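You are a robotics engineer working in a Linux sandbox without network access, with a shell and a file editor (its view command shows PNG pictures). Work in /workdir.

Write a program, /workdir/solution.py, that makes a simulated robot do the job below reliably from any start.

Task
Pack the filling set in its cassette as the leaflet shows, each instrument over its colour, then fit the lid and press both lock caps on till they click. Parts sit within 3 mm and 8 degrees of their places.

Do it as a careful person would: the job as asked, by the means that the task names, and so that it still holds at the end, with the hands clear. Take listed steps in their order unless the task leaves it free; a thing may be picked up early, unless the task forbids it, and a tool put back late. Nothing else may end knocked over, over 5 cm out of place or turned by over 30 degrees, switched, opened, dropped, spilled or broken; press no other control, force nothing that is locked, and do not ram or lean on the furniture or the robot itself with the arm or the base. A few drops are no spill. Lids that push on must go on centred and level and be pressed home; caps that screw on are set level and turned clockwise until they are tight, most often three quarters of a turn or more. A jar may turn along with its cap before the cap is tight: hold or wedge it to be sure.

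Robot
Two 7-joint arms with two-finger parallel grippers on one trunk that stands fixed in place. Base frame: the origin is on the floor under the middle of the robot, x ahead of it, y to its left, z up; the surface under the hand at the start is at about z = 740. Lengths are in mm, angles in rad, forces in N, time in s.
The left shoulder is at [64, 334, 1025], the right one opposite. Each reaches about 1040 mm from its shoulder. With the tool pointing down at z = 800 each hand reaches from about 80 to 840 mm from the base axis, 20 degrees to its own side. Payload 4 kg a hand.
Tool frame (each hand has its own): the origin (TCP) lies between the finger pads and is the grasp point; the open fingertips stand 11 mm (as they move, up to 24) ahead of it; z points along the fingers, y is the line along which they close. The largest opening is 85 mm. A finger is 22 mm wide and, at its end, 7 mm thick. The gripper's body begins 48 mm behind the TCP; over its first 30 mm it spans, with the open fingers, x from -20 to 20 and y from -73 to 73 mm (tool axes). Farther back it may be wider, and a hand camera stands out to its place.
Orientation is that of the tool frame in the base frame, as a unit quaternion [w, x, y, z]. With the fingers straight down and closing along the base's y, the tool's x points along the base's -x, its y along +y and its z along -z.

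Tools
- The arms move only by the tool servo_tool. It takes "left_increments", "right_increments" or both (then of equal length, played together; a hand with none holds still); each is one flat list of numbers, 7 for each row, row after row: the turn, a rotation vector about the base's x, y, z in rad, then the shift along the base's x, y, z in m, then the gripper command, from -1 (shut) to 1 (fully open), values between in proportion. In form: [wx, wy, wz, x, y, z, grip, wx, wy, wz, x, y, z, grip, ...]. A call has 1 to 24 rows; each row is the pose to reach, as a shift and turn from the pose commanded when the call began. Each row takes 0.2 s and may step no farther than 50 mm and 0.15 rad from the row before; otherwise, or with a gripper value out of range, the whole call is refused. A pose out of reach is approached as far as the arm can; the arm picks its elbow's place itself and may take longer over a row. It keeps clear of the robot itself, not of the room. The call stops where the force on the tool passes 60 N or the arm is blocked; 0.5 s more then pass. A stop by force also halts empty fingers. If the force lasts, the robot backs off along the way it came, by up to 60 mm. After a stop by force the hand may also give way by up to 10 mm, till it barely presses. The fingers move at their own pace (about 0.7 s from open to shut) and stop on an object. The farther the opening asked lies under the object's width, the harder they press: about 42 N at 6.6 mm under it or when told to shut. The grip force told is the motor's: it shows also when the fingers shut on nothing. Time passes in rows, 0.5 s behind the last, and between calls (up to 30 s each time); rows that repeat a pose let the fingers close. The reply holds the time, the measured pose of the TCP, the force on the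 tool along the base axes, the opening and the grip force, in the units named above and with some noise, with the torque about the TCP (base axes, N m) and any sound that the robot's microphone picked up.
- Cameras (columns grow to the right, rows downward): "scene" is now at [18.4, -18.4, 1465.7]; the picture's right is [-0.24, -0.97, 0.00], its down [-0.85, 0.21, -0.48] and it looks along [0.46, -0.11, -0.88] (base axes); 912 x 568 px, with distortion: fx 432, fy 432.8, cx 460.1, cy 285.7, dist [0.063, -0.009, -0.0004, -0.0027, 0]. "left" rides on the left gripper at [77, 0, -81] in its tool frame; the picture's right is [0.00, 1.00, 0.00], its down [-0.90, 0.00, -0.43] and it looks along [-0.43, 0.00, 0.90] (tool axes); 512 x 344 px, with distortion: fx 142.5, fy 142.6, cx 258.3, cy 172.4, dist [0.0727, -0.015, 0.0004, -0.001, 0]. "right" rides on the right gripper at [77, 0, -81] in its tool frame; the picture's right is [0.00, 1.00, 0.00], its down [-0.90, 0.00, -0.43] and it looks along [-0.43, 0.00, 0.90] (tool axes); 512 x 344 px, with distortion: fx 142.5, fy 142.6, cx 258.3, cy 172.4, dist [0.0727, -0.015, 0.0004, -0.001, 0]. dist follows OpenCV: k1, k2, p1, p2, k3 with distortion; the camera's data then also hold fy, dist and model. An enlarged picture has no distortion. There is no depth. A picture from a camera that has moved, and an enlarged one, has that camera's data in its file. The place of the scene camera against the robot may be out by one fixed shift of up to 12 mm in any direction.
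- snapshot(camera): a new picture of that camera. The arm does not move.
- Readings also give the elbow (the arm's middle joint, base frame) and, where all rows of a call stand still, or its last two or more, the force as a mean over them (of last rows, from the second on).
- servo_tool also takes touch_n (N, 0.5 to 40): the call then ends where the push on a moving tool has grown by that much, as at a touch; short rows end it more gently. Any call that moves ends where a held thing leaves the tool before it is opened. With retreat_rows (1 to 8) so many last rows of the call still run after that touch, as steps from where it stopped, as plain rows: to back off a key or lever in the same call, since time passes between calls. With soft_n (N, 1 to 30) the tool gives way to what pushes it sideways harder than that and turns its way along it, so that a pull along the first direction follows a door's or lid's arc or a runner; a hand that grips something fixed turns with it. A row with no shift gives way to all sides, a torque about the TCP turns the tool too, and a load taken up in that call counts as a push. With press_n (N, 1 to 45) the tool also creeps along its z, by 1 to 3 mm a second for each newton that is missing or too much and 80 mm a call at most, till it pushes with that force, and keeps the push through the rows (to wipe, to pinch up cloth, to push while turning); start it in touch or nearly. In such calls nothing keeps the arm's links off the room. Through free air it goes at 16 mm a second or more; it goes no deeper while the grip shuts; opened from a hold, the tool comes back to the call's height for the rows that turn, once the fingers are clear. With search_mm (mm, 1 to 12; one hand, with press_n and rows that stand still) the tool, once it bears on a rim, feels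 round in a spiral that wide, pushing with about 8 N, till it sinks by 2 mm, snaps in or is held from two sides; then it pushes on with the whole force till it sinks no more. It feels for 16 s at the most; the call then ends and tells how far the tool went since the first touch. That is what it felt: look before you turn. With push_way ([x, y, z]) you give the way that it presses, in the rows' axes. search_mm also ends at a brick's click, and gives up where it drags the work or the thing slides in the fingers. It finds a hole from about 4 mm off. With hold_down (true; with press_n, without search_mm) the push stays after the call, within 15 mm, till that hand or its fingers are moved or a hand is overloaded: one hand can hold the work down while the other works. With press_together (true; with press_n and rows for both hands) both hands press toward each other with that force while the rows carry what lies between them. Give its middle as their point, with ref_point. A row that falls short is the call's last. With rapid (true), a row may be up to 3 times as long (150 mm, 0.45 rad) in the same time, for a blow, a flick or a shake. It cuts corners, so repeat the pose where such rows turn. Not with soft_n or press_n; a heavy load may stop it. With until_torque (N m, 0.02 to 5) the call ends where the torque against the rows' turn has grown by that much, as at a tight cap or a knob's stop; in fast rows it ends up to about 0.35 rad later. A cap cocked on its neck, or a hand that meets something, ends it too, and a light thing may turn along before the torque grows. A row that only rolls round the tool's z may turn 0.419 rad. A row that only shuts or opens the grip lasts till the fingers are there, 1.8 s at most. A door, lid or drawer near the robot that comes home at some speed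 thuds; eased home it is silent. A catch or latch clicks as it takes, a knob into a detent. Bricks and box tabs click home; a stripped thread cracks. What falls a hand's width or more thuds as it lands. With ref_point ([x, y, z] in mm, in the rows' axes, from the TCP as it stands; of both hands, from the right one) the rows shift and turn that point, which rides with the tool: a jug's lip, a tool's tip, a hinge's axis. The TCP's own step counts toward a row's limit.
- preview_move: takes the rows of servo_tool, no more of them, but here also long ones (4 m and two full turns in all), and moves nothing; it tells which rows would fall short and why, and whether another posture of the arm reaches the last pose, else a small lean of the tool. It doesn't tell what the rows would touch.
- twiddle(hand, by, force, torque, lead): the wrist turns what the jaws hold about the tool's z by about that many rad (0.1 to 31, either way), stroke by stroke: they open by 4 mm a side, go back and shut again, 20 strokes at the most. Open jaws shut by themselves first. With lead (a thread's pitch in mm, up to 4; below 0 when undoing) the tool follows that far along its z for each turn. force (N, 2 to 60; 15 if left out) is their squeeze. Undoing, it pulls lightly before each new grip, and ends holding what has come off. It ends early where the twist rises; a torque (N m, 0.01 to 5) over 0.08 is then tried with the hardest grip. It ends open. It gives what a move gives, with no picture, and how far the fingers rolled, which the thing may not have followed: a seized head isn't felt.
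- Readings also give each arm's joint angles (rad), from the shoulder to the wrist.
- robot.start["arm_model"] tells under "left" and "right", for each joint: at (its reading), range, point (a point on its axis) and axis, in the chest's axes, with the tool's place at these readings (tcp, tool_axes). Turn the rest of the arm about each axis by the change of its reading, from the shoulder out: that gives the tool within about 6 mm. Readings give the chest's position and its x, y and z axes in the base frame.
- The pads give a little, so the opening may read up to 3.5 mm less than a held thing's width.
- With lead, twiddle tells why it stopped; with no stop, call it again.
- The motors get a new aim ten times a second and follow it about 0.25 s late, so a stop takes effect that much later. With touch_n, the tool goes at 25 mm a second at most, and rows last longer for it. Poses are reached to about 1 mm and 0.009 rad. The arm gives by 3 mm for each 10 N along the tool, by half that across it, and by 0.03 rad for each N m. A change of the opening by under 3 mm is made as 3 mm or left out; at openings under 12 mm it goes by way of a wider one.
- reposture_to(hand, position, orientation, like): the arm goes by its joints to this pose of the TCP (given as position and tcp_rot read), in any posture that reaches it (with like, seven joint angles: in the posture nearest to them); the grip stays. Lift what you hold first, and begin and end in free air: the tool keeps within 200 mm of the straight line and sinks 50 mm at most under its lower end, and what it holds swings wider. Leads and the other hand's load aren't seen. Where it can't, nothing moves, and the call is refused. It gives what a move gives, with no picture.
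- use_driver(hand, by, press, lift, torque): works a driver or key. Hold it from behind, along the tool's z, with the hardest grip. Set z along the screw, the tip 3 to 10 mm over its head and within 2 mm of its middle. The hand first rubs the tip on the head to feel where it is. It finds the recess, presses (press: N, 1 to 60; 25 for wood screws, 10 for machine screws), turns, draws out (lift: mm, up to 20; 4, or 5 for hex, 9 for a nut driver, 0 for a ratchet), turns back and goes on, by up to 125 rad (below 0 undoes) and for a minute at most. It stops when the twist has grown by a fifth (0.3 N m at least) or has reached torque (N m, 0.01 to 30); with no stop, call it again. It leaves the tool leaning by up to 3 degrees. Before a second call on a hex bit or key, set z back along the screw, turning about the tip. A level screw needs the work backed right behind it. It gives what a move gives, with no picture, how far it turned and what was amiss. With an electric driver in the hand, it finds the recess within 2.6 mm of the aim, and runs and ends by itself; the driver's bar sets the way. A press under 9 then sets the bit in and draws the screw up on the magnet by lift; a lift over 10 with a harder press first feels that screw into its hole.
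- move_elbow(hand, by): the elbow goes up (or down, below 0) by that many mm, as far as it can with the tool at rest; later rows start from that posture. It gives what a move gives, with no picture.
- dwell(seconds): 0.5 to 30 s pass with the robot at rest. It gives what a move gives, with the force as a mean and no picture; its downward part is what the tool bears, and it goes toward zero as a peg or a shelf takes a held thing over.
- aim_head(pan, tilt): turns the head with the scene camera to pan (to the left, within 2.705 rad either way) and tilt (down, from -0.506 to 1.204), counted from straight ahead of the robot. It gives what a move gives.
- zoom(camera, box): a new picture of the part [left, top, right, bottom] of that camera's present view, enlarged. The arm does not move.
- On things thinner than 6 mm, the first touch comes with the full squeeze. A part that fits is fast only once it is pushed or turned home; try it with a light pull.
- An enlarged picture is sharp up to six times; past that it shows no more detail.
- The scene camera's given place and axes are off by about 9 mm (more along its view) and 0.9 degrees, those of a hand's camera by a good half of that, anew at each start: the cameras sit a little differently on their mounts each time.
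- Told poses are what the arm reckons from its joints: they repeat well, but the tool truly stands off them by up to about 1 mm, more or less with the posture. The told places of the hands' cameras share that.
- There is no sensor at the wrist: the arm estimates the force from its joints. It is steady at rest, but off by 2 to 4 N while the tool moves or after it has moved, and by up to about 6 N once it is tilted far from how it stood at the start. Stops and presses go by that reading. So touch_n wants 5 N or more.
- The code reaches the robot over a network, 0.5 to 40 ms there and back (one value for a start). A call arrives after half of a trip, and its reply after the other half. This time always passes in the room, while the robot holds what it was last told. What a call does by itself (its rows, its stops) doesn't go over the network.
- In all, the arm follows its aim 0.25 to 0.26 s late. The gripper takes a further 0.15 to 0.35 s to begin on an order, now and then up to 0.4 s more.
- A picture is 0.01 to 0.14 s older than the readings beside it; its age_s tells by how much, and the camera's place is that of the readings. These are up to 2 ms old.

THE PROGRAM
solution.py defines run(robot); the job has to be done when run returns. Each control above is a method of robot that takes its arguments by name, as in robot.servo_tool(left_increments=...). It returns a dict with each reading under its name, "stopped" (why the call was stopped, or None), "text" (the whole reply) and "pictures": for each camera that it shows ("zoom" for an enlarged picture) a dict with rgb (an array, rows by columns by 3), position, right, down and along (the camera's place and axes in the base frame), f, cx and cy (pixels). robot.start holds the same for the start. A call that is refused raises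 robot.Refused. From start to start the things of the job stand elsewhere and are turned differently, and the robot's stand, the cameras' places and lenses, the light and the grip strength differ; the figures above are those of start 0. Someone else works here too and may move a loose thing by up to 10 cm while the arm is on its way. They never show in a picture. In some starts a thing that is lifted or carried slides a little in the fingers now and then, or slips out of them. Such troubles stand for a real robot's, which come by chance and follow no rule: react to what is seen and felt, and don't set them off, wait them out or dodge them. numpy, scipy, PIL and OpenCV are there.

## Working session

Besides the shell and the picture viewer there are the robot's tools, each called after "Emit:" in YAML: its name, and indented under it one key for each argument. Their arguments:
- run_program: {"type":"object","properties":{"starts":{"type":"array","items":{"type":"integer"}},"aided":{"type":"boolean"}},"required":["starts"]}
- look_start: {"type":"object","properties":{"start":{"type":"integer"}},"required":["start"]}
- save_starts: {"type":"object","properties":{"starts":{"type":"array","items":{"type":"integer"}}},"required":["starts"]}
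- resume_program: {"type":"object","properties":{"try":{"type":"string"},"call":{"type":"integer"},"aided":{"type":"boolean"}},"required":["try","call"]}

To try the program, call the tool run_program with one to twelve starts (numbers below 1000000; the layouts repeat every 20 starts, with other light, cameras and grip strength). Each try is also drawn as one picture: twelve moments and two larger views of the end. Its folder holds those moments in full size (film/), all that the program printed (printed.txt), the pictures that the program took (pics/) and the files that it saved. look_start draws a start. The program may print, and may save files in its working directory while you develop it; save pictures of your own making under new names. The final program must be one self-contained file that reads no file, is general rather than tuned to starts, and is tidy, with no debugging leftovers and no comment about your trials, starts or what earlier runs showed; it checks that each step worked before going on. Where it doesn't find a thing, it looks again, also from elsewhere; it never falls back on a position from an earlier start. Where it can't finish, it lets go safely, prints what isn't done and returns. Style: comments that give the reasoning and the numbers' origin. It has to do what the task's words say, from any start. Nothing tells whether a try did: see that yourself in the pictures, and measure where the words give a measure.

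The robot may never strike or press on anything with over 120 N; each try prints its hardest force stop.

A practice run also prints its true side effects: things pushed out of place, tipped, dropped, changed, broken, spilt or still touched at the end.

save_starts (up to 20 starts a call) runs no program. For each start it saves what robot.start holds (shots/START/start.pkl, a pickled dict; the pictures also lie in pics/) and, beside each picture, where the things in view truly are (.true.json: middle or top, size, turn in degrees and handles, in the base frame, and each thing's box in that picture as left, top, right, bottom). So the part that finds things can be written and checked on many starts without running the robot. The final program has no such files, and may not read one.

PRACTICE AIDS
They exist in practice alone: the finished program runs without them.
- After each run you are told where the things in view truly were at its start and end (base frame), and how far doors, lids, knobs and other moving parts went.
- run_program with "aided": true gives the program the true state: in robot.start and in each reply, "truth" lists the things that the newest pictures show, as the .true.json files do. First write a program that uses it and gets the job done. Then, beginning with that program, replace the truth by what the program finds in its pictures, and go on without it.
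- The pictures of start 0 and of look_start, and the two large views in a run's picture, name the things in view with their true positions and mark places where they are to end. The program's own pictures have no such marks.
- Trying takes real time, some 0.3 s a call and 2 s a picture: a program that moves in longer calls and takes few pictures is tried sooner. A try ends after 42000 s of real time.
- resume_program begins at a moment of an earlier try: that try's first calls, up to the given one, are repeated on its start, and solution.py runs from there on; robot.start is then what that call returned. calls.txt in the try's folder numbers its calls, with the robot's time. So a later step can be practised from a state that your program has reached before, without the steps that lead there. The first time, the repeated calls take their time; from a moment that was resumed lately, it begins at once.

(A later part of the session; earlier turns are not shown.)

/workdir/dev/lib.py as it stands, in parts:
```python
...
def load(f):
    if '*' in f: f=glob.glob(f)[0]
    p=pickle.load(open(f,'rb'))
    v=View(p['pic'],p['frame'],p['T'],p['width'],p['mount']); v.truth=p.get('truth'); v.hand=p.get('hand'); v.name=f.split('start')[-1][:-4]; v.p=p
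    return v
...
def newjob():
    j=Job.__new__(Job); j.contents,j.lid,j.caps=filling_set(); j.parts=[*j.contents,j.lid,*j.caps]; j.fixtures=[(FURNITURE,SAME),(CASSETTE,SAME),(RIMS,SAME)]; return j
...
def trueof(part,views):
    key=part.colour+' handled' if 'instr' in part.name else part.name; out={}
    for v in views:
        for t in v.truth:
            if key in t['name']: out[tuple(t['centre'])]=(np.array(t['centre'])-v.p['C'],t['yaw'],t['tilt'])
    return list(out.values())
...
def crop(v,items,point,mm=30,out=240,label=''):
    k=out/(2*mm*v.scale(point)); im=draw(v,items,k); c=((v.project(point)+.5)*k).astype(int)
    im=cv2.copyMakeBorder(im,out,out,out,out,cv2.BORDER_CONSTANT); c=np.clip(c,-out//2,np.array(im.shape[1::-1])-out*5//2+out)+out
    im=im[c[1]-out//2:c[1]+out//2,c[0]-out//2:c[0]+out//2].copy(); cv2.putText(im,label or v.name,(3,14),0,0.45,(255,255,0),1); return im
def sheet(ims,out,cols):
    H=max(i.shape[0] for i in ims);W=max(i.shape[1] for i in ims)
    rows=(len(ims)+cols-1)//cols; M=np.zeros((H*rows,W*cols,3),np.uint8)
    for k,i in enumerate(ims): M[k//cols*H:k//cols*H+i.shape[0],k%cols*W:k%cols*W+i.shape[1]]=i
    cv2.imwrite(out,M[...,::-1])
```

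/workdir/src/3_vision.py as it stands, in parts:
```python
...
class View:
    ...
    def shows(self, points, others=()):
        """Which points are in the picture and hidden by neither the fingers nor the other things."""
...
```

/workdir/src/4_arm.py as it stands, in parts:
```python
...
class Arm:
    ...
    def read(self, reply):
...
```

```bash
cd /workdir && cat src/3_vision.py
```

```text
# ---------------------------------------------------------------- seeing

HUES = {"red": 0, "orange": 28, "yellow": 52, "green": 138, "teal": 185, "blue": 215, "purple": 262, "pink": 322}
FAINT = 0.02  # the slope of an edge that counts by half: a step of about 5 % in brightness
ON_A_SURFACE = np.diag([10, 10, 0, 0, 0, 10.0])[[0, 1, 5]]  # each row: a likely change of a pose
ANYHOW = np.diag([10, 10, 5, 8, 8, 10.0])
PLACE_PITCH = 2.5

Edges = namedtuple("Edges", "points pixels normals weights merits share")
Fit = namedtuple("Fit", "agreement pose")  # the agreement with the pictures runs from 0 to 1


def best_of(fits):
    return max(fits, key=lambda fit: fit.agreement, default=Fit(0.0, None))


def sample(image, pixels):
    """The image at these pixels (rows by columns by 2), interpolated."""
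    return cv2.remap(image, pixels.astype(np.float32), None, cv2.INTER_LINEAR, borderMode=cv2.BORDER_REPLICATE)


def slopes(image):
    return [cv2.Scharr(image, cv2.CV_32F, dx, 1 - dx, scale=1 / 32) for dx in (1, 0)]


def edge_strength(products, nx, ny, faint):
    """From 0 to 1, how much the colour changes along the normal (nx, ny) and not along the edge."""
    xx, xy, yy = products
    squared = np.clip(nx * nx * xx + 2 * nx * ny * xy + ny * ny * yy, 0, xx + yy)
    across, along = np.sqrt(squared), np.sqrt(xx + yy - squared)
    contrast = np.maximum(across - 1.5 * along, 0)
    return contrast / (contrast + faint), across


def slope_products(gx, gy):
    return [np.einsum("...c,...c", a, b) for a, b in ((gx, gx), (gx, gy), (gy, gy))]


class View:
    """An enlarged, and so undistorted, picture of a hand camera."""

    def __init__(self, picture, frame, tool, opening, mount):
        self.focal, self.centre = picture["f"], np.array([picture["cx"], picture["cy"]])
        self.rgb, self.size = picture["rgb"], np.array(picture["rgb"].shape[1::-1])
        self.tool, self.opening = tool, opening
        told = shift(picture["position"])
        told[:3, :3] = Rotation.from_matrix(np.c_[picture["right"], picture["down"], picture["along"]]).as_matrix()
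        self.in_tool = inverse(frame @ tool) @ told
        self.remount(mount)
        # On a logarithmic scale an edge is as strong in the arm's shadow as in full light.
        self.tone = np.log(self.rgb.astype(np.float32) + 20)
        self.gx, self.gy = slopes(cv2.GaussianBlur(self.tone, (0, 0), 0.8))
        self.hsv = cv2.cvtColor(cv2.blur(self.rgb, (3, 3)).astype(np.float32), cv2.COLOR_RGB2HSV)

    def remount(self, mount):
        """Correct the camera's told place by a shift and turn in the tool frame."""
        self.camera = self.tool @ nudged(self.in_tool, mount)
        self.eye = self.camera[:3, 3]

    def project(self, points):
        local = (points - self.eye) @ self.camera[:3, :3]
        return self.focal * local[..., :2] / np.maximum(local[..., 2:], 1) + self.centre

    def scale(self, point):
        """Pixels to the mm at that point."""
        return self.focal / max((point - self.eye) @ self.camera[:3, 2], 1)

    @cached_property
    def clear(self):
        """A picture of quarter size that is 1 where the fingers leave the view free, and 0 at its rim."""
        u, v = np.meshgrid(*(np.arange(0, n + 4, 4) for n in self.size))
        rays = np.c_[(np.c_[u.ravel(), v.ravel()] - self.centre) / self.focal, np.ones(u.size)]
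        return self.shows(apply(self.camera, 400 * rays)).reshape(u.shape).astype(np.float32)

    def shows(self, points, others=()):
        """Which points are in the picture and hidden by neither the fingers nor the other things."""
        pixels = self.project(points)
        shown = np.all((pixels > 3) & (pixels < self.size - 4), axis=1)
        for shape, pose in [(gripper(round(self.opening), False), self.tool), *others]:
            back = inverse(pose)
            shown[shown] = ~shape.hides(apply(back, points[shown]), apply(back, self.eye), 0.5)
        return shown

    def coloured(self, points, colour):
        """Which of these points, all in the picture, have that colour. Pink is pale, and steel may be tinted."""
        column, row = self.project(points).round().astype(int).T
        hue, saturation, _ = self.hsv[row, column].T
        if colour == "grey":
            return saturation < 0.24
        nearest = np.abs(wrapped(hue[:, None] - list(HUES.values()))).argmin(axis=1)
        return (nearest == list(HUES).index(colour)) & (saturation > (0.1 if colour == "pink" else 0.3))

    def edges(self, shape, pose, reach, others=()):
        """Pair each visible edge point of the shape with an edge of the picture at most reach pixels off."""
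        index = shape.seen_from(apply(inverse(pose), self.eye))
        whole = shape.lengths[index].sum()
        index = index[self.shows(apply(pose, shape.points[index]), others)]
        if not len(index):
            return None
        points = shape.points[index]
        pixels = self.project(apply(pose, points))
        run = self.project(apply(pose, points + shape.tangents[index])) - pixels
        normals = run[:, ::-1] * [-1, 1] / (np.linalg.norm(run, axis=1, keepdims=True) + 1e-9)
        steps = np.arange(-np.ceil(reach) - 0.5, np.ceil(reach) + 0.6, 0.5)
        line = pixels[:, None] + steps[:, None] * normals[:, None]
        gx, gy, (nx, ny) = sample(self.gx, line), sample(self.gy, line), normals.T[..., None]
        strength, slope = edge_strength(slope_products(gx, gy), nx, ny, FAINT)
        strength *= (shape.owner[index, None] != SLOT) | (gx.sum(axis=2) * nx + gy.sum(axis=2) * ny < 0)
        before, here, after = slope[:, :-2], slope[:, 1:-1], slope[:, 2:]
        peaks = (here >= before) & (here > after)
        merit = peaks * strength[:, 1:-1] * np.exp(-(steps[1:-1] / reach) ** 2)
        best = np.arange(len(index)), merit.argmax(axis=1)
        vertex = 0.25 * (before - after)[best] / np.minimum((before - 2 * here + after)[best], -1e-9)
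        offsets = steps[1:-1][best[1]] + np.clip(vertex, -0.5, 0.5)
        weights = shape.lengths[index] * np.linalg.norm(run, axis=1) / self.scale(pose[:3, 3]) + 1e-9
        return Edges(points, pixels + offsets[:, None] * normals, normals, weights, merit[best],
                     shape.lengths[index].sum() / whole)

    def misfit(self, edges, pose):
        """The weighted distances in pixels between a shape's edges and their partners."""
        apart = np.sum((self.project(apply(pose, edges.points)) - edges.pixels) * edges.normals, axis=1)
        return apart * np.sqrt(edges.weights * edges.merits)


def improved(residuals, values):
    """One Gauss-Newton step, on values that are scaled to be about 1."""
    now = residuals(values)
    slope = np.array([residuals(values + step) - now for step in 1e-3 * np.eye(len(values))]).T / 1e-3
    return values - np.linalg.lstsq(slope, now, rcond=None)[0]


def refine(shape, start, views, others=(), freedom=ON_A_SURFACE, slack=1.5):
    """Fit a pose that is about slack mm off; the agreement is that of the worst view."""
    others = [(thing, place) for thing, place in others if distance(place, start) < thing.radius + shape.radius + 30]
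    values, pose = np.zeros(len(freedom)), start
    for _ in range(25):
        reaches = [max(slack * view.scale(pose[:3, 3]), 1.5) for view in views]
        pairs = [(view, view.edges(shape, pose, reach, others)) for view, reach in zip(views, reaches)]
        if any(edges is None for _, edges in pairs):
            return Fit(0.0, start)

        def residuals(trial):
            moved = nudged(start, trial @ freedom)
            return np.concatenate([trial] + [view.misfit(edges, moved) for view, edges in pairs])

        values, last = improved(residuals, values), pose
        pose = nudged(start, values @ freedom)
        if np.abs(apply(pose - last, shape.corners)).max() < slack / 8 + 0.02:
            if max(reaches) == 1.5:
                break
            slack /= 2
    # A sliver of a shape proves little, so less than a third of its edges counts in proportion.
    return Fit(min(np.average(e.merits, weights=e.weights) * min(1, 3 * e.share) for _, e in pairs), pose)


def grid(xs, ys, pitch=PLACE_PITCH):
    """Places (x, y) within these limits."""
    return np.stack(np.meshgrid(np.arange(*xs, pitch), np.arange(*ys, pitch)), axis=-1).reshape(-1, 2)


def search(view, shape, rest, places, turned, count=3, spread=PLACE_PITCH):
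    """The likeliest poses of a shape near these places: rest gives its height, tilt and rough heading.

    The picture is redrawn as a map of the level of each edge. There perspective is gone, and one
    outline, as seen from straight above, can be slid over all the places at once.
    """
    index = shape.seen_from(apply(inverse(rest), rest[:3, 3] + 1e5 * Z))
    points, tangents = apply(rest, shape.points[index]), shape.tangents[index] @ rest[:3, :3].T
    weights = shape.lengths[index] * np.linalg.norm(tangents[:, :2], axis=1)
    radius = np.linalg.norm(points[:, :2], axis=1).max()
    scale = view.scale(np.r_[np.median(places, axis=0), rest[2, 3]])
    cell = max(1.2 / scale, radius / 70, 0.4)
    border = int(radius / cell) + 2
    low = places.min(axis=0) - spread
    inner = ((places.max(axis=0) + spread - low) / cell).astype(int) + 1
    xs, ys = (low[k] + cell * np.arange(-border, inner[k] + border) for k in (0, 1))
    ground = np.stack(np.meshgrid(xs, ys, [0.0], indexing="ij"), axis=-1)[:, :, 0]

    tone = cv2.GaussianBlur(view.tone, (0, 0), 0.6 * cell * scale)
    heights = np.round(points[:, 2] / 1.5) * 1.5
    maps = {}
    for height in np.unique(heights):
        pixels = view.project(ground + height * Z)
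        products = slope_products(*slopes(sample(tone, pixels))[::-1])
        hidden = sample(view.clear, pixels / 4) < 0.5
        for k, across in enumerate(np.radians(np.arange(0, 180, 22.5) + 90).astype(np.float32)):
            strength, _ = edge_strength(products, np.cos(across), np.sin(across), 1.5 * FAINT)
            maps[height, k] = np.where(hidden, np.float32(0.25), strength)  # neither for nor against

    best, best_turn = np.zeros(inner, np.float32), np.zeros(inner)
    step = np.degrees(2 * cell / radius)
    for about in step * np.arange(-(turned // step), turned // step + 1):
        cells = np.round(apply(turn(Z, about), points)[:, :2] / cell).astype(int) + border
        directions = np.round((np.degrees(np.arctan2(tangents[:, 1], tangents[:, 0])) + about) / 22.5) % 8
        score = np.zeros(inner, np.float32)
        for (i, j), height, k, weight in zip(cells, heights, directions, weights):
            cv2.scaleAdd(maps[height, k][i:i + inner[0], j:j + inner[1]], weight, score, score)
        best_turn[score > best] = about
        best = np.maximum(best, score)

    allowed = np.zeros(inner, np.uint8)
    allowed[tuple(((places - low) / cell).astype(int).T)] = 1
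    best *= cv2.dilate(allowed, np.ones((int(2 * spread / cell) | 1,) * 2, np.uint8))
    poses = []
    while len(poses) < count and best.max() > 0.25 * weights.sum():
        i, j = np.unravel_index(best.argmax(), best.shape)
        poses.append(shift(*(low + cell * np.array([i, j])), 0) @ turn(Z, best_turn[i, j]) @ rest)
        cv2.circle(best, (int(j), int(i)), int(7 / cell), 0, -1)
    return poses


def follow(shape, pose, view, others=(), span=6.0):
    """The best fit at the same height, within span mm and a few degrees of a pose."""
    rest = shift(*-pose[:2, 3], 0) @ pose
    guesses = [pose, *search(view, shape, rest, pose[None, :2, 3], 4, 2, span)]
    return best_of(refine(shape, guess, [view], others) for guess in guesses)


def spot(part, views, others, surfaces):
    """The best fit of a part anywhere in a pair of views; surfaces are pairs of a height and its places."""
    def judged(fit, handicap=0.0):
        """The fit, marked down where the part's body would be of the wrong colour."""
        core = apply(fit.pose, part.shape.core)
        right = np.concatenate([view.coloured(core[view.shows(core, others)], part.colour) for view in views])
        return Fit(fit.agreement * min(1, 2 * right.sum() / max(len(right), 1)) - handicap, fit.pose)

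    fits = []
    before = turn(Z, yaw(part.seat if part.pose is None else part.pose))
    for view, (height, places), rest in itertools.product(views, surfaces, part.rests):
        rest = shift(0, 0, height) @ before @ rest
        middles = level(places, part.middle(rest)[2])
        middles = middles[view.shows(middles)]
        middles = middles[view.coloured(middles, part.colour)]
        middles = middles[view.shows(middles, others)]
        if len(middles):
            turned = 90 if part.axis is not Z else 0 if rest[2, 2] > 0.999 else 180
            guesses = search(view, part.shape, rest, middles[:, :2], turned,
                             spread=max(PLACE_PITCH, part.shape.radius / 6))
            fits += [judged(refine(part.shape, guess, views, others, slack=2)) for guess in guesses]
    # A part may also lie askew, on top of something. More freedom always fits a little better.
    fits.sort(key=lambda fit: -fit.agreement)
    return best_of(fits + [judged(refine(part.shape, fit.pose, views, others, ANYHOW, 3), 0.08) for fit in fits[:3]])


def find_cassette(view, near, span, turned):
    """The cassette in the view of a camera that isn't calibrated yet, and may misjudge heights by 16 mm."""
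    guesses = []
    for rise in (-16, -8, 0, 8, 16):
        rest = shift(*-near[:2, 3], rise) @ near
        guesses += search(view, CASSETTE, rest, near[None, :2, 3], turned, 2, span)
    fit = best_of(refine(CASSETTE, guess, [view], (), ANYHOW, 4) for guess in guesses)
    return fit.pose if fit.agreement > 0.62 else None  # a fit that is out by one row of slots stays below


def calibrate(views):
    """The error of a hand camera's told mount, and the cassette's pose, from views of the cassette.

    Views from several sides fix everything but the camera's height on the tool, which looks the same as
    the cassette's height. So the frame's height has to be right already.
    """
    pairs = [(view, find_cassette(view, SAME, 25, 4)) for view in views]
    pairs = [(view, view.edges(CASSETTE, seen, 1.5)) for view, seen in pairs if seen is not None]
    if len(pairs) < 3:
        return None

    def unpacked(values):
        for view in views:
            view.remount(values[:6])
        return nudged(SAME, values[6:] @ ON_A_SURFACE)

    def residuals(values):
        pose = unpacked(values)
        return np.concatenate([values / 10] + [view.misfit(edges, pose) for view, edges in pairs])

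    values = np.zeros(9)
    for _ in range(4):
        values = improved(residuals, improved(residuals, values))
        pose = unpacked(values)
        pairs = [(view, view.edges(CASSETTE, pose, 2)) for view, _ in pairs]
    return values[:6], pose
```

```bash
cd /workdir && cat src/4_arm.py src/5_plan.py
```

```text
# ---------------------------------------------------------------- moving

UPPER_ARM, FOREARM = 420.0, 314.0  # from the arm model
CLEAR = 60.0  # above everything on the board, the lid's handle on the closed cassette included


class Arm:
    """One arm with its gripper and camera."""

    def __init__(self, robot, side):
        self.robot, self.side = robot, side
        self.outward = 1 if side == "left" else -1
        self.frame, self.mount = SAME, np.zeros(6)  # the base frame serves till the cassette is found
        self.read(robot.start)
        self.aim, self.asked = self.pose, 85.0  # the commanded pose and opening
        model = robot.start["arm_model"][side]
        self.shoulder = np.add(robot.start["chest position"], [*model["point"][0][:2], 0])
        self.sense = -np.sign(np.dot(model["axis"][6], model["tool_axes"][2]))
        self.lens = robot.start["pictures"][side]
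        self.camera = CAMERA.copy()
        self.camera[:3, :3] = self.pose[:3, :3].T @ np.c_[self.lens["right"], self.lens["down"], self.lens["along"]]

    def read(self, reply):
        w, x, y, z = reply[self.side + "_tcp_rot"]
        in_base = shift(reply[self.side + "_position"])
        in_base[:3, :3] = Rotation.from_quat([x, y, z, w]).as_matrix()
        self.pose = inverse(self.frame) @ in_base
        self.elbow = apply(inverse(self.frame), reply[self.side + "_elbow"])
        self.opening = reply[self.side + "_width"]
        self.joints = reply[self.side + "_joint angles"]

    def adopt(self, cassette):
        """Count poses from this newly measured pose of the cassette."""
        self.frame, back = self.frame @ cassette, inverse(cassette)
        self.pose, self.aim, self.shoulder = back @ self.pose, back @ self.aim, apply(back, self.shoulder)

    def to_wrist(self, pose):
        return apply(pose, WRIST) - self.shoulder

    def easy_heading(self, pose):
        """The heading at which the last joint is in the middle of its range, with the elbow on top."""
        x, y, _ = self.to_wrist(pose)
        return np.degrees(np.arctan2(y, x)) + 180

    def twist(self, pose):
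        return wrapped(heading(pose) - self.easy_heading(pose))

    def effort(self, pose):
        """How awkward a pose is: about 1 for each joint that is well toward its limit, infinite beyond."""
        wrist = self.to_wrist(pose)
        reach, raised, twist = np.linalg.norm(wrist), np.linalg.norm(wrist + CLEAR * Z), abs(self.twist(pose))
        if reach < 275 or max(reach, raised) > 724 or twist > 145:
            return np.inf
        along = (UPPER_ARM ** 2 - FOREARM ** 2 + reach ** 2) / (2 * reach)
        up = np.cross(np.cross(wrist, Z), wrist)
        elbow = wrist * along / reach + up / np.linalg.norm(up) * np.sqrt(UPPER_ARM ** 2 - along ** 2)
        bend = angle(wrist - elbow, pose[:3, 2])  # the sixth joint: singular at 0, at its end at 117
        across = -self.outward * (self.easy_heading(pose) - 180)
        if not 18 < bend < 110 or abs(across) > 85:
            return np.inf
        return ((reach - 500) / 220) ** 6 + (twist / 125) ** 6 + ((bend - 64) / 45) ** 6 + (max(across, 0) / 60) ** 4

    def within_reach(self, pose, spare=0.0):
        """The pose, slid level toward or away from the shoulder till the arm is at ease."""
        wrist = self.to_wrist(pose)
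        out = np.linalg.norm(wrist[:2])
        nearest = max(290, 200 + 0.65 * wrist[2])  # any nearer the upper arm stands upright, and may flip
        wanted = np.clip(out, nearest + spare, np.sqrt(705 ** 2 - wrist[2] ** 2) - spare)
        return shift(*(wrist[:2] * (wanted / out - 1)), 0) @ pose

    def over(self, point, height, about):
        """The upright tool at that height and heading, with its camera nearly above a point."""
        return shift(*point[:2], height) @ turn(Z, about) @ DOWN @ shift(-57, 0, 0)

    def path(self, start, target, step, turn_step):
        """Poses along the straight way, turning the way that keeps the last joint in its range."""
        first, last = (self.easy_heading(pose) + self.twist(pose) for pose in (start, target))
        if start is self.aim:
            wound = self.easy_heading(start) + self.sense * np.degrees(self.joints[6])
            first = wound + wrapped(first - wound)
        upright = turn(Z, -first) @ start
        lean = rotation_between(upright, turn(Z, -last) @ target)
        count = int(max(distance(start, target) / step, (abs(last - first) + np.linalg.norm(lean)) / turn_step)) + 1
        poses = []
        for share in np.arange(1, count + 1) / count:
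            poses.append(turn(Z, first + share * (last - first)) @ turn(lean, share) @ upright)
            poses[-1][:3, 3] = (start + share * (target - start))[:3, 3]
        return poses

    def rows(self, poses):
        to_base, grip = self.frame[:3, :3], np.clip(self.asked / 42.5 - 1, -1, 1)
        rows = [[*to_base @ np.radians(rotation_between(self.aim, pose)), *to_base @ (pose - self.aim)[:3, 3] / 1000,
                 grip] for pose in poses]
        return {self.side + "_increments": np.ravel(rows).tolist()}

    def can_reach(self, targets):
        """Ask the robot whether it could go to these poses one after the other."""
        poses = [self.aim]
        for target in targets:
            poses += self.path(poses[-1], target, 300, 60)
        return "fall short" not in self.robot.preview_move(**self.rows(poses[1:]))["text"]

    def play(self, poses, **options):
        """Send one call, and keep track of the pose that the robot takes as commanded."""
        reply = self.robot.servo_tool(**self.rows(poses), **options)
        self.read(reply)
        start, self.aim = self.aim, poses[-1]
        way = (self.aim - start)[:3, 3]
        if "row's line" in reply["text"] and way.any():
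            self.aim = shift(way * ((self.pose - self.aim)[:3, 3] @ way) / (way @ way)) @ self.aim
        elif reply["stopped"] or "press_n" in options:
            self.aim = self.pose
        return reply

    def move(self, target, opening=None, step=45.0, **options):
        """Go straight to a pose; tells whether the tool got there."""
        self.asked = self.asked if opening is None else opening
        poses = self.path(self.aim, target, step, 8) + [target] * 2  # a row may turn by 8.6; the last two settle
        for begin in range(0, len(poses), 24):
            if self.play(poses[begin:begin + 24], **options)["stopped"]:
                return False
        error = np.r_[(self.pose - target)[:3, 3], rotation_between(target, self.pose)]
        if np.linalg.norm(error) > 3:
            self.aim = self.pose
            return False
        # The joints' steps leave 0.25 mm of scatter, so only a share of an error is taken as lasting.
        self.aim = nudged(self.aim, 0.3 * error)
        return True

    def travel(self, target, opening=None):
        """A long move through free air."""
        arrived = self.move(target, opening)
        sideways = np.cross(Z, self.to_wrist(self.pose))
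        if abs((self.elbow - self.shoulder) @ sideways) > 90 * np.linalg.norm(sideways):
            self.read(self.robot.move_elbow(hand=self.side, by=150))  # keeps it off the side walls
        return arrived

    def at_ease(self, y):
        """A high pose in the middle of the reach."""
        place = shift(self.shoulder[0] + 410, y, 200)
        return place @ turn(Z, self.easy_heading(place @ DOWN)) @ DOWN

    def unwind(self):
        """Take the posture that the planner counts on: the elbow on top, and no joint wound up."""
        ready = self.at_ease(self.outward * 260)
        in_base = self.frame @ ready
        x, y, z, w = Rotation.from_matrix(in_base[:3, :3]).as_quat()
        self.read(self.robot.reposture_to(hand=self.side, position=in_base[:3, 3].tolist(), orientation=[w, x, y, z],
                                          like=[0, 0.4, 0, 1.6, 0, 1.2, 0]))
        self.aim = self.pose

    def park(self):
        """Get out of the other arm's way."""
        if self.joints[1] < 0:
            self.travel(self.at_ease(self.outward * 260))
            self.unwind()
        self.travel(self.at_ease(self.outward * 410), 0)

    def grip(self, opening):
        self.asked = opening
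        self.play([self.aim])

    def feel_down(self, target, beyond):
        """Lower the tool to a pose and at most that far beyond; tells how high above it the tool bore.

        The arm gives by up to 3 mm for each 10 N, and its pose is read far more finely than its force. So
        a touch shows as a lag, and steps of 2 mm keep the push under about 12 N.
        """
        for height in np.arange((self.aim - target)[2, 3] - 2, -beyond - 2, -2):
            stopped = self.play([shift(0, 0, height) @ target])["stopped"]
            if stopped or (self.pose - self.aim)[2, 3] > 1.2:
                break
        return (self.pose - target)[2, 3]

    def look(self, points, margin=0.0):
        """An enlarged picture that holds these points with a margin around them."""
        size = np.array(self.lens["rgb"].shape[1::-1])
        around = (np.reshape(points, (-1, 1, 3)) + box((-margin, margin), (-margin, margin), [0])).reshape(-1, 3)
        local = apply(inverse(self.pose @ nudged(self.camera, self.mount)), around)
        flat = np.clip(local[:, :2] / np.maximum(local[:, 2:], 1), -1.5, 1.5)
        squared = np.sum(flat ** 2, axis=1, keepdims=True)
        k1, k2 = self.lens["dist"][:2]
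        pixels = flat * (1 + k1 * squared + k2 * squared ** 2) * self.lens["f"] + [self.lens["cx"], self.lens["cy"]]
        # More than four times only blurs the edges; less than 1.4 times only adds the gripper and the room.
        half = size / 2 * np.clip((np.ptp(pixels, axis=0) / size).max(), 1 / 4, 1 / 1.4)
        middle = np.clip((pixels.min(axis=0) + pixels.max(axis=0)) / 2, half, size - half)
        corners = np.r_[middle - half, middle + half].round().astype(int).tolist()
        picture = self.robot.zoom(camera=self.side, box=corners)["pictures"]["zoom"]
        return View(picture, self.frame, self.pose, self.opening, self.mount)


# ---------------------------------------------------------------- planning

MARGIN, RELEASE = 7.0, 3.5  # how much wider than a part the fingers open to take it, and to let it go
Plan = namedtuple("Plan", "arm hold source target")  # source and target are poses of the part


def clearance(shape, pose, things):
    """The gap between a shape and the nearest of these things, up to 5 mm."""
    least = 5.0
    own = apply(pose, np.vstack([shape.corners, shape.points]))
    low, high = own.min(axis=0) - least, own.max(axis=0) + least
    for thing, place in things:
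        corners = apply(place, thing.corners)
        lower, upper = corners.min(axis=0) - 5, corners.max(axis=0) + 5
        if np.all((lower < high) & (upper > low)):
            points = apply(place, thing.points)
            points = points[np.all((points > low) & (points < high), axis=1)]
            inside = own[np.all((own > lower) & (own < upper), axis=1)]
            least = min(least, shape.gap(apply(inverse(pose), points)), thing.gap(apply(inverse(place), inside)))
    return least


def lifted(tool, part=None, pose=None):
    """The tool, raised till it and the part that it holds in that pose clear everything."""
    corners = apply(tool, gripper(0).corners)
    if part:
        corners = np.vstack([corners, apply(pose, part.shape.corners)])
    return shift(0, 0, max(CLEAR - corners[:, 2].min(), 0)) @ tool


def backed(tool):
    """The tool drawn back along its axis, with the fingers off the part."""
    return tool @ shift(0, 0, -28)


class Stop:
    """A pose of a part, and what it costs each arm to work there with each hold.

    The cost is that of the best of the part's spins, and the pose with that spin is kept beside it.
    """

    def __init__(self, part, pose, arms, things, final=False):
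        self.cost, self.poses = np.full((len(arms), len(part.holds)), np.inf), {}
        for spin, (h, hold) in itertools.product(part.spins, enumerate(part.holds)):
            tool = pose @ spin @ hold.tool
            if tool[2, 2] > -0.6 or abs(tool[2, 1]) > 0.45:  # the tool leans by 53 at most, the pads by 27
                continue
            costs = np.array([arm.effort(tool) for arm in arms]) + angle(tool[:3, 2], -Z) / 10 + hold.penalty
            if np.any(costs < self.cost[:, h]):
                shut, narrow, wide = (clearance(gripper(hold.width + more), tool, things)
                                      for more in (0, RELEASE, MARGIN))
                # A finger that brushes a wall as it lets go does no harm; one that comes to fetch must be free.
                if min(shut, narrow + 1.5 * final) < 0.3:
                    continue
                costs += max(2.5 - min(shut, narrow if final else max(wide, 0)), 0) ** 2
                for a in np.flatnonzero(costs < self.cost[:, h]):
                    self.cost[a, h], self.poses[a, h] = costs[a], pose @ spin


def free_places(part, things):
    """A few places on the board, well apart, with room for the part and the fingers round it."""
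    radius = part.shape.radius
    places = grid(*(BOARD + [[radius], [-radius]]).T, 20)
    taken = np.vstack([apply(pose, thing.points)[:, :2] for thing, pose in things if thing is not FURNITURE])
    room = KDTree(taken).query(places)[0] - radius
    room[np.all(np.abs(places) < 100, axis=1)] = 0
    merit = np.where(room > 8, np.minimum(room, 45) - np.linalg.norm(places - part.pose[:2, 3], axis=1) / 20, -np.inf)
    chosen = []
    while len(chosen) < 3 and np.isfinite(merit.max(initial=-np.inf)):
        chosen.append(places[merit.argmax()])
        merit[np.linalg.norm(places - chosen[-1], axis=1) < 120] = -np.inf
    return chosen


def plans(part, arms, extra, things):
    """Ways to bring a part to its seat, or a step nearer to it, the best first; extra is a cost for each arm.

    Where no one hold suits both ends, the part is set down on the board, turned or stood up, once or twice.
    """
    source, seat = Stop(part, part.pose, arms, things), Stop(part, part.seat, arms, things, final=True)
    source.cost += np.reshape(extra, (-1, 1))
    regrasp = 15.0
    onward = {seat: 0.0}
    if np.min(source.cost + seat.cost) > regrasp:
        rests = part.rests[:2] if part.axis is Z else part.rests[-1:]
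        stops = [Stop(part, shift(*place, 0) @ turn(Z, about) @ rest, arms, things)
                 for place in free_places(part, things) for rest in rests
                 for about in (range(0, 360, 30) if part.axis is not Z or rest is not SAME else [0])]
        for _ in range(2):
            onward = {stop: regrasp + min(np.min(stop.cost + then.cost) + rest for then, rest in onward.items())
                      for stop in stops} | {seat: 0.0}
    choices = [(source.cost[key] + stop.cost[key] + rest, key, stop)
               for stop, rest in onward.items() for key in source.poses.keys() & stop.poses.keys()]
    for cost, (a, h), stop in sorted(choices, key=lambda choice: choice[0]):
        if np.isfinite(cost):
            yield Plan(arms[a], part.holds[h], source.poses[a, h], stop.poses[a, h])
```

```bash
cd /workdir && cat src/6_job.py; cat dev/harness.py dev/lib.py dev/t_survey.py
```

```text
# ---------------------------------------------------------------- the job

FAIR = 0.42  # an agreement that the right part reaches even in poor light, and a wrong one seldom
STATIONS = [np.array([-70, y, 0.0]) for y in (70, 250, -70, -250)]  # the views from these cover the bench
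NUDGES = [(0, 0), (0, 0.8), (0, -0.8), (2, 0), (-2, 0), (0, 1.6), (0, -1.6), (4, 0), (-4, 0)]  # along, across


class Unfinished(Exception):
    """The job can't go on."""


class Job:
    def __init__(self, robot):
        self.arms = [Arm(robot, side) for side in ("left", "right")]
        self.arm = None  # the one that is at work; the other is parked
        self.contents, self.lid, self.caps = filling_set()
        self.parts = [*self.contents, self.lid, *self.caps]
        self.fixtures = [(FURNITURE, SAME), (CASSETTE, SAME), (RIMS, SAME)]

    def others(self, part):
        known = [other for other in self.parts if other is not part and other.pose is not None]
        return self.fixtures + [(other.shape, other.pose) for other in known]

    def use(self, arm):
        if self.arm not in (None, arm):
            self.arm.park()
        self.arm = arm
        return arm

    # ------------------------------------------------------------ getting to know the bench

    def find_frame(self):
        """Find the cassette roughly: the hands start high enough to see the whole table."""
        guess = shift(560, 0, 740 - TABLE)
        for step in (0, 1, -1):
            for arm in self.arms:
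                if step:
                    arm.travel(arm.within_reach(arm.over([500 + 80 * step, arm.outward * 200], 1000, 180)))
                seen = find_cassette(arm.look(guess[:3, 3], 200), guess, 300, 20)
                if seen is not None:
                    for each in self.arms:
                        each.adopt(shift(seen[:3, 3]) @ turn(Z, yaw(seen)))
                        each.unwind()
                        each.park()
                    return
        raise Unfinished("the cassette is not to be seen")

    def calibrate(self, arm):
        """Feel the height of the empty cassette's floor, then view the cassette from several sides."""
        floor = shift(-40, 0, FLOOR + fingertip(0)) @ turn(Z, arm.easy_heading(DOWN)) @ DOWN
        arm.travel(lifted(floor), 0)
        arm.move(shift(0, 0, 24) @ floor)
        arm.adopt(shift(0, 0, arm.feel_down(floor, 24)))
        arm.move(lifted(arm.aim))
        views = []
        for height in (130, 170):
            # Turning on one spot would not tell a twist of the camera from a twist of the cassette.
            for twist, x, y, rise in ((-110, -50, 50, 0), (-35, 30, -50, 40), (35, 30, 50, 0), (110, -50, -50, 40)):
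                arm.travel(arm.within_reach(arm.over([x, y], height + rise, arm.easy_heading(DOWN) + twist)))
                views.append(arm.look([0, 0, 0], 100))
            result = calibrate(views)
            if result:
                arm.mount = result[0]
                return arm.adopt(result[1])
        raise Unfinished(f"the {arm.side} hand's camera can't make out the cassette")

    def inspect(self, point):
        """Two wide views of a place. They lie apart on a slant, which gives depth to edges of any direction."""
        near = self.arms[int(point[1] < 0)]
        arm = self.use(near if self.arm is None or abs(point[1]) > 60 else self.arm)
        middle = arm.within_reach(arm.over(point, 200, 180 - arm.outward * 90), 45)
        views = []
        for step in (-30, 30):
            arm.travel(shift(step, step * arm.outward, 0) @ middle)
            views.append(arm.look(point + box((-200, 190), (-130, 130), [0])))
        return views

    def surfaces(self, point, inside):
        """The heights at which a part may lie round a point, each with its places."""
        places = grid(*BENCH.T)
        places = places[np.abs(places[:, 1] - point[1]) < 170]
        board = np.all((places > BOARD[0]) & (places < BOARD[1]), axis=1)
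        cassette = np.all(np.abs(places) < [95, 100], axis=1)
        tops = [RIM + 1.2] if self.lid.packed else [FLOOR, 7, 20]  # the lid, or the floor, rims and instruments
        return [(0, places[board & ~cassette]), (TABLE, places[~board])] + [(z, places[cassette]) for z in tops] * inside

    def survey(self):
        """Calibrate both cameras and look for every part, the unmistakable ones first."""
        self.find_frame()
        seen = []
        for arm, points in zip(self.arms, (STATIONS[:2], STATIONS[2:])):
            self.calibrate(self.use(arm))
            seen += [(self.inspect(point), self.surfaces(point, False)) for point in points]
        for part in sorted(self.parts, key=lambda part: (part.colour == "grey", -part.shape.radius)):
            fit = best_of(spot(part, views, self.others(part), surfaces) for views, surfaces in seen)
            if fit.agreement > FAIR:
                part.pose = part.levelled(fit.pose)
                if part.stand:
                    self.fixtures.append((part.stand, part.pose))

    def find(self, part):
        """Look for a part where it was last, then all over the bench."""
        points = STATIONS
        if part.pose is not None:
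            last = part.middle(part.pose) * [1, 1, 0]
            points = [last, *sorted(STATIONS, key=lambda point: np.linalg.norm(point - last))]
        fits = []
        for point in points:
            fits.append(spot(part, self.inspect(point), self.others(part), self.surfaces(point, True)))
            if fits[-1].agreement > FAIR + 0.1:
                break
        if best_of(fits).agreement < FAIR:
            raise Unfinished(f"the {part.name} is not to be seen")
        part.pose = part.levelled(best_of(fits).pose)

    # ------------------------------------------------------------ handling a part

    def choose(self, part):
        """The best plan that the robot says it can carry out."""
        extra = [0.7 * (arm is not self.arm) for arm in self.arms]
        for plan in itertools.islice(plans(part, self.arms, extra, self.others(part)), 30):
            source, target = plan.source @ plan.hold.tool, plan.target @ plan.hold.tool
            if self.use(plan.arm).can_reach([lifted(backed(source)), source, lifted(target, part, plan.target),
                                             target, lifted(backed(target))]):
                return plan
        raise Unfinished(f"the {part.name} can't be gripped where it lies")

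    def sight(self, part, pose):
        """The part as it shows from where the arm stands, if it is near that pose."""
        view = self.arm.look(apply(pose, part.shape.corners), 12)
        fit = follow(part.shape, pose, view, self.others(part))
        return fit.pose if fit.agreement > FAIR else None

    def holding(self, hold):
        """The pads give, so the opening may read up to 3.5 mm less than the part's width."""
        return abs(self.arm.opening - hold.width) < min(3.5, hold.width / 2)

    def let_go(self, opening):
        self.arm.grip(opening)
        self.arm.move(backed(self.arm.aim), step=15)
        self.arm.move(lifted(self.arm.aim))

    def take(self, part, plan):
        """Grip the part if two looks on the way down show it lying still; returns its pose, or else None."""
        arm, hold, pose = self.arm, plan.hold, plan.source
        roomy = clearance(gripper(hold.width + MARGIN), pose @ hold.tool, self.others(part)) > 1
        opening = hold.width + (MARGIN if roomy else RELEASE)
        arrived = arm.travel(lifted(backed(pose @ hold.tool)), opening)
        for tolerance in (6, 1.2):
            pose, before = self.sight(part, pose) if arrived else None, pose
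            if pose is None or part.apart(pose, before)[0] > tolerance:
                arm.move(lifted(arm.aim))
                return None
            tool = pose @ hold.tool
            arrived = arm.move(backed(tool) if tolerance == 6 else tool, step=10, touch_n=10)
        if arrived:
            arm.grip(0)
            if self.holding(hold):
                return pose
        self.let_go(opening)
        return None

    def refit(self, part, hold):
        """Measure the cassette anew in this posture: it has some play, and the arm's error varies."""
        shape, pose = (LID, self.lid.seat) if self.lid.packed else (CASSETTE, SAME)
        if part is not self.lid:  # a held lid hides it
            others = [(other.shape, other.pose) for other in self.parts if other.packed and other.shape is not shape]
            others.append((part.shape, self.arm.pose @ inverse(hold.tool)))
            fit = follow(shape, pose, self.arm.look(pose[:3, 3], 100), others, 4)
            if fit.agreement > 0.55:
                self.arm.adopt(fit.pose @ inverse(pose))

    def lower(self, part, hold, target):
        """Carry the part to a pose and feel it into place; tells whether it is down."""
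        arm = self.arm
        arm.move(lifted(arm.aim, part, arm.aim @ inverse(hold.tool)), step=20)
        if not (self.holding(hold) and arm.travel(lifted(target @ hold.tool, part, target))):
            return False
        if part.apart(target, part.seat)[0] < 1:
            self.refit(part, hold)
        for along, across in NUDGES:
            tool = target @ shift(along, across, 0) @ hold.tool
            arm.move(shift(0, 0, 14) @ tool, step=10, touch_n=10)  # just above the pins, teeth and rims
            if not self.holding(hold):
                return False
            # A part that has caught on a rim stands at least 4 mm high; a cap first rests on its pin's bead.
            height = arm.feel_down(tool, 4)
            if height < (5 if part in self.caps else 2.2):
                arm.move(shift(0, 0, height - 0.3) @ tool)
                return True
            arm.move(shift(0, 0, max(height + 4, 14)) @ tool)
        return False

    def seated(self, part):
        """Within two thirds of the 3 mm and 8 degrees allowed."""
        off, turned = part.apart(part.pose, part.seat)
        return off < 2 and turned < 5.5

    def pack(self, part):
        sure = part.pose is not None
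        for _ in range(10):
            if not sure:
                self.find(part)
            if self.seated(part):
                part.packed = True
                return
            plan = self.choose(part)
            source, sure = self.take(part, plan), False
            if source is None:
                continue
            down = self.lower(part, plan.hold, plan.target)
            if not down and self.holding(plan.hold):
                self.lower(part, plan.hold, source)  # back, for a fresh grip
            part.pose = self.arm.pose @ inverse(plan.hold.tool)
            self.let_go(plan.hold.width + RELEASE)
            seen = self.sight(part, plan.target) if down else None
            if seen is not None:
                part.pose, sure = part.levelled(seen), True
        raise Unfinished(f"the {part.name} won't go into its place")

    def check_contents(self):
        """Before the lid hides them: are all parts still where they were put?"""
        views = self.inspect(np.zeros(3))
        for part in self.contents:
            fit = refine(part.shape, part.seat, views, self.others(part), slack=3)
            if fit.agreement < FAIR or part.apart(fit.pose, part.seat)[0] > 2.5:
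                part.packed = False
                self.find(part)
                self.pack(part)

    def press(self, cap):
        """Press a cap home with the shut fingertips: in their grip it would slide before it clicks."""
        top = cap.seat @ shift(0, 0, 15 + fingertip(0))
        arm = self.use(self.arms[int(top[1, 3] < 0)])
        tool = top @ turn(Z, arm.easy_heading(top @ DOWN)) @ DOWN
        arm.travel(lifted(tool), 0)
        arm.move(shift(0, 0, 8) @ tool)
        before, clicked = arm.feel_down(tool, 6), False
        for depth in range(2, 20, 2):  # the arm gives 3 mm for 10 N, so this ends at about 55 N
            reply = arm.play([shift(0, 0, before - depth) @ tool])
            clicked = "snap" in reply["text"] or "click" in reply["text"]
            if clicked or reply["stopped"]:
                break
        arm.move(shift(0, 0, 4) @ tool, step=5)
        after = arm.feel_down(tool, 6)
        arm.move(lifted(tool))
        return clicked or after < -1.2  # home is 2 mm below where the cap rests

    def work(self):
        self.survey()
        for part in self.contents:
            self.pack(part)
        self.check_contents()
        self.pack(self.lid)
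        for cap in self.caps:
            self.pack(cap)
            cap.packed = self.press(cap) or self.press(cap)


def run(robot):
    job = Job(robot)
    try:
        job.work()
    except (Unfinished, robot.Refused) as trouble:
        print("Stopped:", trouble)
    if job.arm:
        job.arm.move(lifted(job.arm.aim))
        job.arm.park()
    missing = [part.name for part in job.parts if not part.packed]
    print("Not done: " + ", ".join(missing) if missing else "The set is packed and locked.")


# ---- development logging only
import pickle as _pk, time as _time
np.set_printoptions(precision=2, suppress=True, linewidth=250)
_L = open('log.txt', 'w', buffering=1); _S = dict(n=0, truth=[], clock=0, calls=0, job=None, tag='', t0=_time.time())
def _log(*a): print(f"[{_S['calls']:4d} {_S['clock']:6.1f}]", *a, file=_L)
def _fmt(p): return 'None' if p is None else f"({p[0,3]:.1f},{p[1,3]:.1f},{p[2,3]:.1f}|{yaw(p):.1f} t{angle(p[:3,2],Z):.0f})"
def _true(part):
    key = part.colour + ' handled' if 'instr' in part.name else part.name
    C = _S.get('C', np.zeros(3))
    return [(np.round(np.array(t['centre']) - C).astype(int).tolist(), t['yaw'], t['tilt']) for t in _S['truth'] if key in t['name']]
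class _Robot:
    def __init__(s, r):
        s._r = r; s.start = r.start; s.Refused = r.Refused
        for t in r.start.get('truth') or []:
            if 'cassette' in t['name']: _S['C'] = np.array(t['centre']) * [1, 1, 0] + [0, 0, 750]
    def __getattr__(s, k):
        f = getattr(s._r, k)
        def g(**kw):
            o = f(**kw); _S['calls'] += 1; _S['clock'] = o.get('clock', _S['clock'])
            if k == 'zoom': _S['truth'] = o.get('truth') or []; _S['pic'] = o['pictures']['zoom']
            else:
                _S['reply'] = o
                extra = [l for l in o['text'].split('\n') if not l.startswith(('left', 'right', 'chest', 'head', 'clock')) or 'short' in l]
                if (extra or o.get('stopped')) and 'every row' not in o['text']: _log('   !', k, o.get('stopped'), str(extra)[:230])
            return o
        return g
def _wrap(cls, name, after):
    f = getattr(cls, name) if cls else globals()[name]
    def g(*a, **k):
        if cls is Job: _S['job'] = a[0]; _S['tag'] = name + ('_' + a[1].name.split()[0] if len(a) > 1 and isinstance(a[1], Part) else '')
        r = f(*a, **k); after(r, *a, **k); return r
    setattr(cls, name, g) if cls else globals().__setitem__(name, g)
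def _look(v, arm, *a):
    _S['n'] += 1; j = _S['job']
    _pk.dump(dict(pic=_S['pic'], frame=arm.frame, T=arm.pose, width=arm.opening, mount=arm.mount, hand=arm.side, truth=_S['truth'], C=_S.get('C'),
                  poses=[p.pose for p in j.parts], packed=[p.packed for p in j.parts], fixtures=[f[1] for f in j.fixtures]), open(f"{_S['n']:03d}_{_S['tag']}.pkl", 'wb'))
_wrap(Arm, 'look', _look)
_wrap(Arm, 'feel_down', lambda r, arm, t, b: _log(f'   feel {r:.2f} off', (arm.pose - t)[:2, 3], 'lag', round((arm.pose - arm.aim)[2, 3], 2), 'F', _S['reply'][arm.side + '_wrist_force'], 'w', arm.opening))
_wrap(Arm, 'move', lambda r, arm, t, *a, **k: r or _log('   MOVE FAILED', (arm.pose - t)[:3, 3], rotation_between(t, arm.pose), arm.joints))
_wrap(Arm, 'grip', lambda r, arm, o: _log('   grip', o, arm.opening, _S['reply'][arm.side + '_grip_force']))
_wrap(None, 'follow', lambda r, shape, pose, *a, **k: _log(f"   follow #{_S['n']} {r.agreement:.2f}", _fmt(pose), '->', _fmt(r.pose)))
_wrap(None, 'spot', lambda r, part, *a: r.agreement < .25 or _log(f"   spot #{_S['n']} {part.name} {r.agreement:.2f}", _fmt(r.pose)))
_wrap(Job, 'calibrate', lambda r, j, arm: _log('cal', arm.side, arm.mount, arm.frame[:3, 3] - _S.get('C', 0), round(yaw(arm.frame), 2)))
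_wrap(Job, 'survey', lambda r, j: _log('survey', [(p.name[:4], _fmt(p.pose)) for p in j.parts], f"{_time.time()-_S['t0']:.0f}s"))
_wrap(Job, 'inspect', lambda r, j, p: _log('inspect', p, j.arm.side))
_wrap(Job, 'find', lambda r, j, p: _log('FIND', p.name, _fmt(p.pose), _true(p)))
_wrap(Job, 'choose', lambda r, j, p: _log('plan', p.name, r.arm.side, _fmt(r.source), _fmt(r.target), 'w', r.hold.width, 'lean', round(angle((r.source @ r.hold.tool)[:3, 2], -Z)), round(angle((r.target @ r.hold.tool)[:3, 2], -Z))))
_wrap(Job, 'sight', lambda r, j, p, pose: _log('     true', _true(p)) if _S['truth'] else None)
_wrap(Job, 'refit', lambda r, j, p, h: _log('     held', _fmt(j.arm.pose @ inverse(h.tool)), j.arm.opening, _true(p)))
_wrap(Job, 'take', lambda r, j, p, pl: r is not None or _log('TAKE FAILED', p.name))
_wrap(Job, 'lower', lambda r, j, p, *a: r or _log('LOWER FAILED', p.name, j.arm.opening))
_wrap(Job, 'pack', lambda r, j, p: _log('packed', p.name, _fmt(p.pose)))
_wrap(Job, 'check_contents', lambda r, j: _log('checked'))
_wrap(Job, 'press', lambda r, j, p: _log('pressed', r))
_run = run
def run(robot):
    _run(_Robot(robot)); _log('end', f"{_time.time()-_S['t0']:.0f}s")
import glob,pickle,os,time,sys
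exec(''.join(open(f).read() for f in sorted(glob.glob('/workdir/src/[0-9]_*.py'))))
np.set_printoptions(precision=2,suppress=True,linewidth=200)
def load(f):
    if '*' in f: f=glob.glob(f)[0]
    p=pickle.load(open(f,'rb'))
    v=View(p['pic'],p['frame'],p['T'],p['width'],p['mount']); v.truth=p.get('truth'); v.hand=p.get('hand'); v.name=f.split('start')[-1][:-4]; v.p=p
    return v
def fmt(p): return 'None' if p is None else f"({p[0,3]:.1f},{p[1,3]:.1f},{p[2,3]:.1f}|{yaw(p):.0f} t{angle(p[:3,2],Z):.0f})"
def newjob():
    j=Job.__new__(Job); j.contents,j.lid,j.caps=filling_set(); j.parts=[*j.contents,j.lid,*j.caps]; j.fixtures=[(FURNITURE,SAME),(CASSETTE,SAME),(RIMS,SAME)]; return j
def jobat(v):
    j=newjob()
    for p,q,k in zip(j.parts,v.p['poses'],v.p['packed']): p.pose,p.packed=q,k
    for f in v.p['fixtures'][3:]: j.fixtures.append((CRADLE if f[2,3]>3 else CARD_STAND,f))
    return j
def trueof(part,views):
    key=part.colour+' handled' if 'instr' in part.name else part.name; out={}
    for v in views:
        for t in v.truth:
            if key in t['name']: out[tuple(t['centre'])]=(np.array(t['centre'])-v.p['C'],t['yaw'],t['tilt'])
    return list(out.values())
def draw(v,items,k=2,im=None):
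    if im is None: im=cv2.resize(v.rgb,None,fx=k,fy=k,interpolation=cv2.INTER_CUBIC); im=(255*(im/255.)**.75).astype(np.uint8)
    for shape,pose,*col in items:
        i=shape.seen_from(apply(inverse(pose),v.eye)); P=apply(pose,shape.points[i]); T=shape.tangents[i]@pose[:3,:3].T*shape.lengths[i,None]*.25
        for a,b in zip(v.project(P-T),v.project(P+T)):
            if max(abs(a).max(),abs(b).max())<3000: cv2.line(im,tuple(((a+.5)*k*16-8).astype(int).tolist()),tuple(((b+.5)*k*16-8).astype(int).tolist()),col[0] if col else (255,0,0),1,cv2.LINE_AA,4)
    cv2.putText(im,v.name,(3,14),0,0.5,(255,255,0),1)
    return im
def crop(v,items,point,mm=30,out=240,label=''):
    k=out/(2*mm*v.scale(point)); im=draw(v,items,k); c=((v.project(point)+.5)*k).astype(int)
    im=cv2.copyMakeBorder(im,out,out,out,out,cv2.BORDER_CONSTANT); c=np.clip(c,-out//2,np.array(im.shape[1::-1])-out*5//2+out)+out
    im=im[c[1]-out//2:c[1]+out//2,c[0]-out//2:c[0]+out//2].copy(); cv2.putText(im,label or v.name,(3,14),0,0.45,(255,255,0),1); return im
def sheet(ims,out,cols):
    H=max(i.shape[0] for i in ims);W=max(i.shape[1] for i in ims)
    rows=(len(ims)+cols-1)//cols; M=np.zeros((H*rows,W*cols,3),np.uint8)
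    for k,i in enumerate(ims): M[k//cols*H:k//cols*H+i.shape[0],k%cols*W:k%cols*W+i.shape[1]]=i
    cv2.imwrite(out,M[...,::-1])
exec(open('/workdir/dev/lib.py').read())
cv2.setNumThreads(1)
for d in sys.argv[1:]:
    vs=[load(f) for f in sorted(glob.glob(d+'/*_inspect.pkl'))[:8]]
    if len(vs)<8: continue
    j=newjob(); t0=time.time(); out=[]
    seen=[(vs[2*k:2*k+2],j.surfaces(STATIONS[k],False)) for k in range(4)]
    for part in sorted(j.parts,key=lambda part:(part.colour=='grey',-part.shape.radius)):
        fits=[spot(part,v,j.others(part),s) for v,s in seen]; T=trueof(part,vs)
        err=lambda f: min(np.linalg.norm((part.middle(f.pose)-t[0])[:1 if 'instr' in part.name else 2]) for t in T)
        good=best_of(f for f in fits if f.pose is not None and err(f)<5); bad=best_of(f for f in fits if f.pose is not None and err(f)>=5)
        out.append(f"{part.name[:4]} {good.agreement:.2f}"+(f" z{good.pose[2,3]:.1f}" if good.pose is not None and round(good.pose[2,3],3) not in(0,12.5) else '')+(f" e{err(good):.1f}" if good.pose is not None and err(good)>1.5 else '')+(f" [{bad.agreement:.2f} {fmt(bad.pose)}]" if bad.agreement>.38 else ''))
        if good.pose is not None:
            part.pose=part.levelled(good.pose)
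            if part.stand: j.fixtures.append((part.stand,part.pose))
    print(d[-2:],' | '.join(out),f'{time.time()-t0:.0f}s',flush=True)
```

```bash
cd /workdir && cat > dev/t_pot.py <<'EOF'
exec(open('/workdir/dev/lib.py').read())
ims=[]
for s in (50,54,57,41,48,55):
    vs=[load(f) for f in sorted(glob.glob(f'runs/012_start{s}/*_inspect.pkl'))[:8]]
    j=newjob(); pot=j.parts[9]; T=trueof(pot,vs)[0]; print(s,T)
    k=0
    for v in vs:
        if v.shows(T[0][None])[0] and k<4:
            ims.append(crop(v,[],T[0],26,240)); k+=1
    while k<4: ims.append(np.zeros((240,240,3),np.uint8)); k+=1
sheet(ims,'pics/pot_views.png',4)
EOF
OMP_NUM_THREADS=1 python dev/t_pot.py
```

```text
50 (array([-248., -125.,    1.]), -91.0, 91)
54 (array([-257., -150.,    1.]), 82.0, 91)
57 (array([-249.,   45.,    1.]), 87.0, 90)
41 (array([-231.,   39.,    6.]), 150.0, 31)
48 (array([-231.,  -68.,    6.]), -33.0, 33)
55 (array([-231., -144.,    6.]), 119.0, 32)
```

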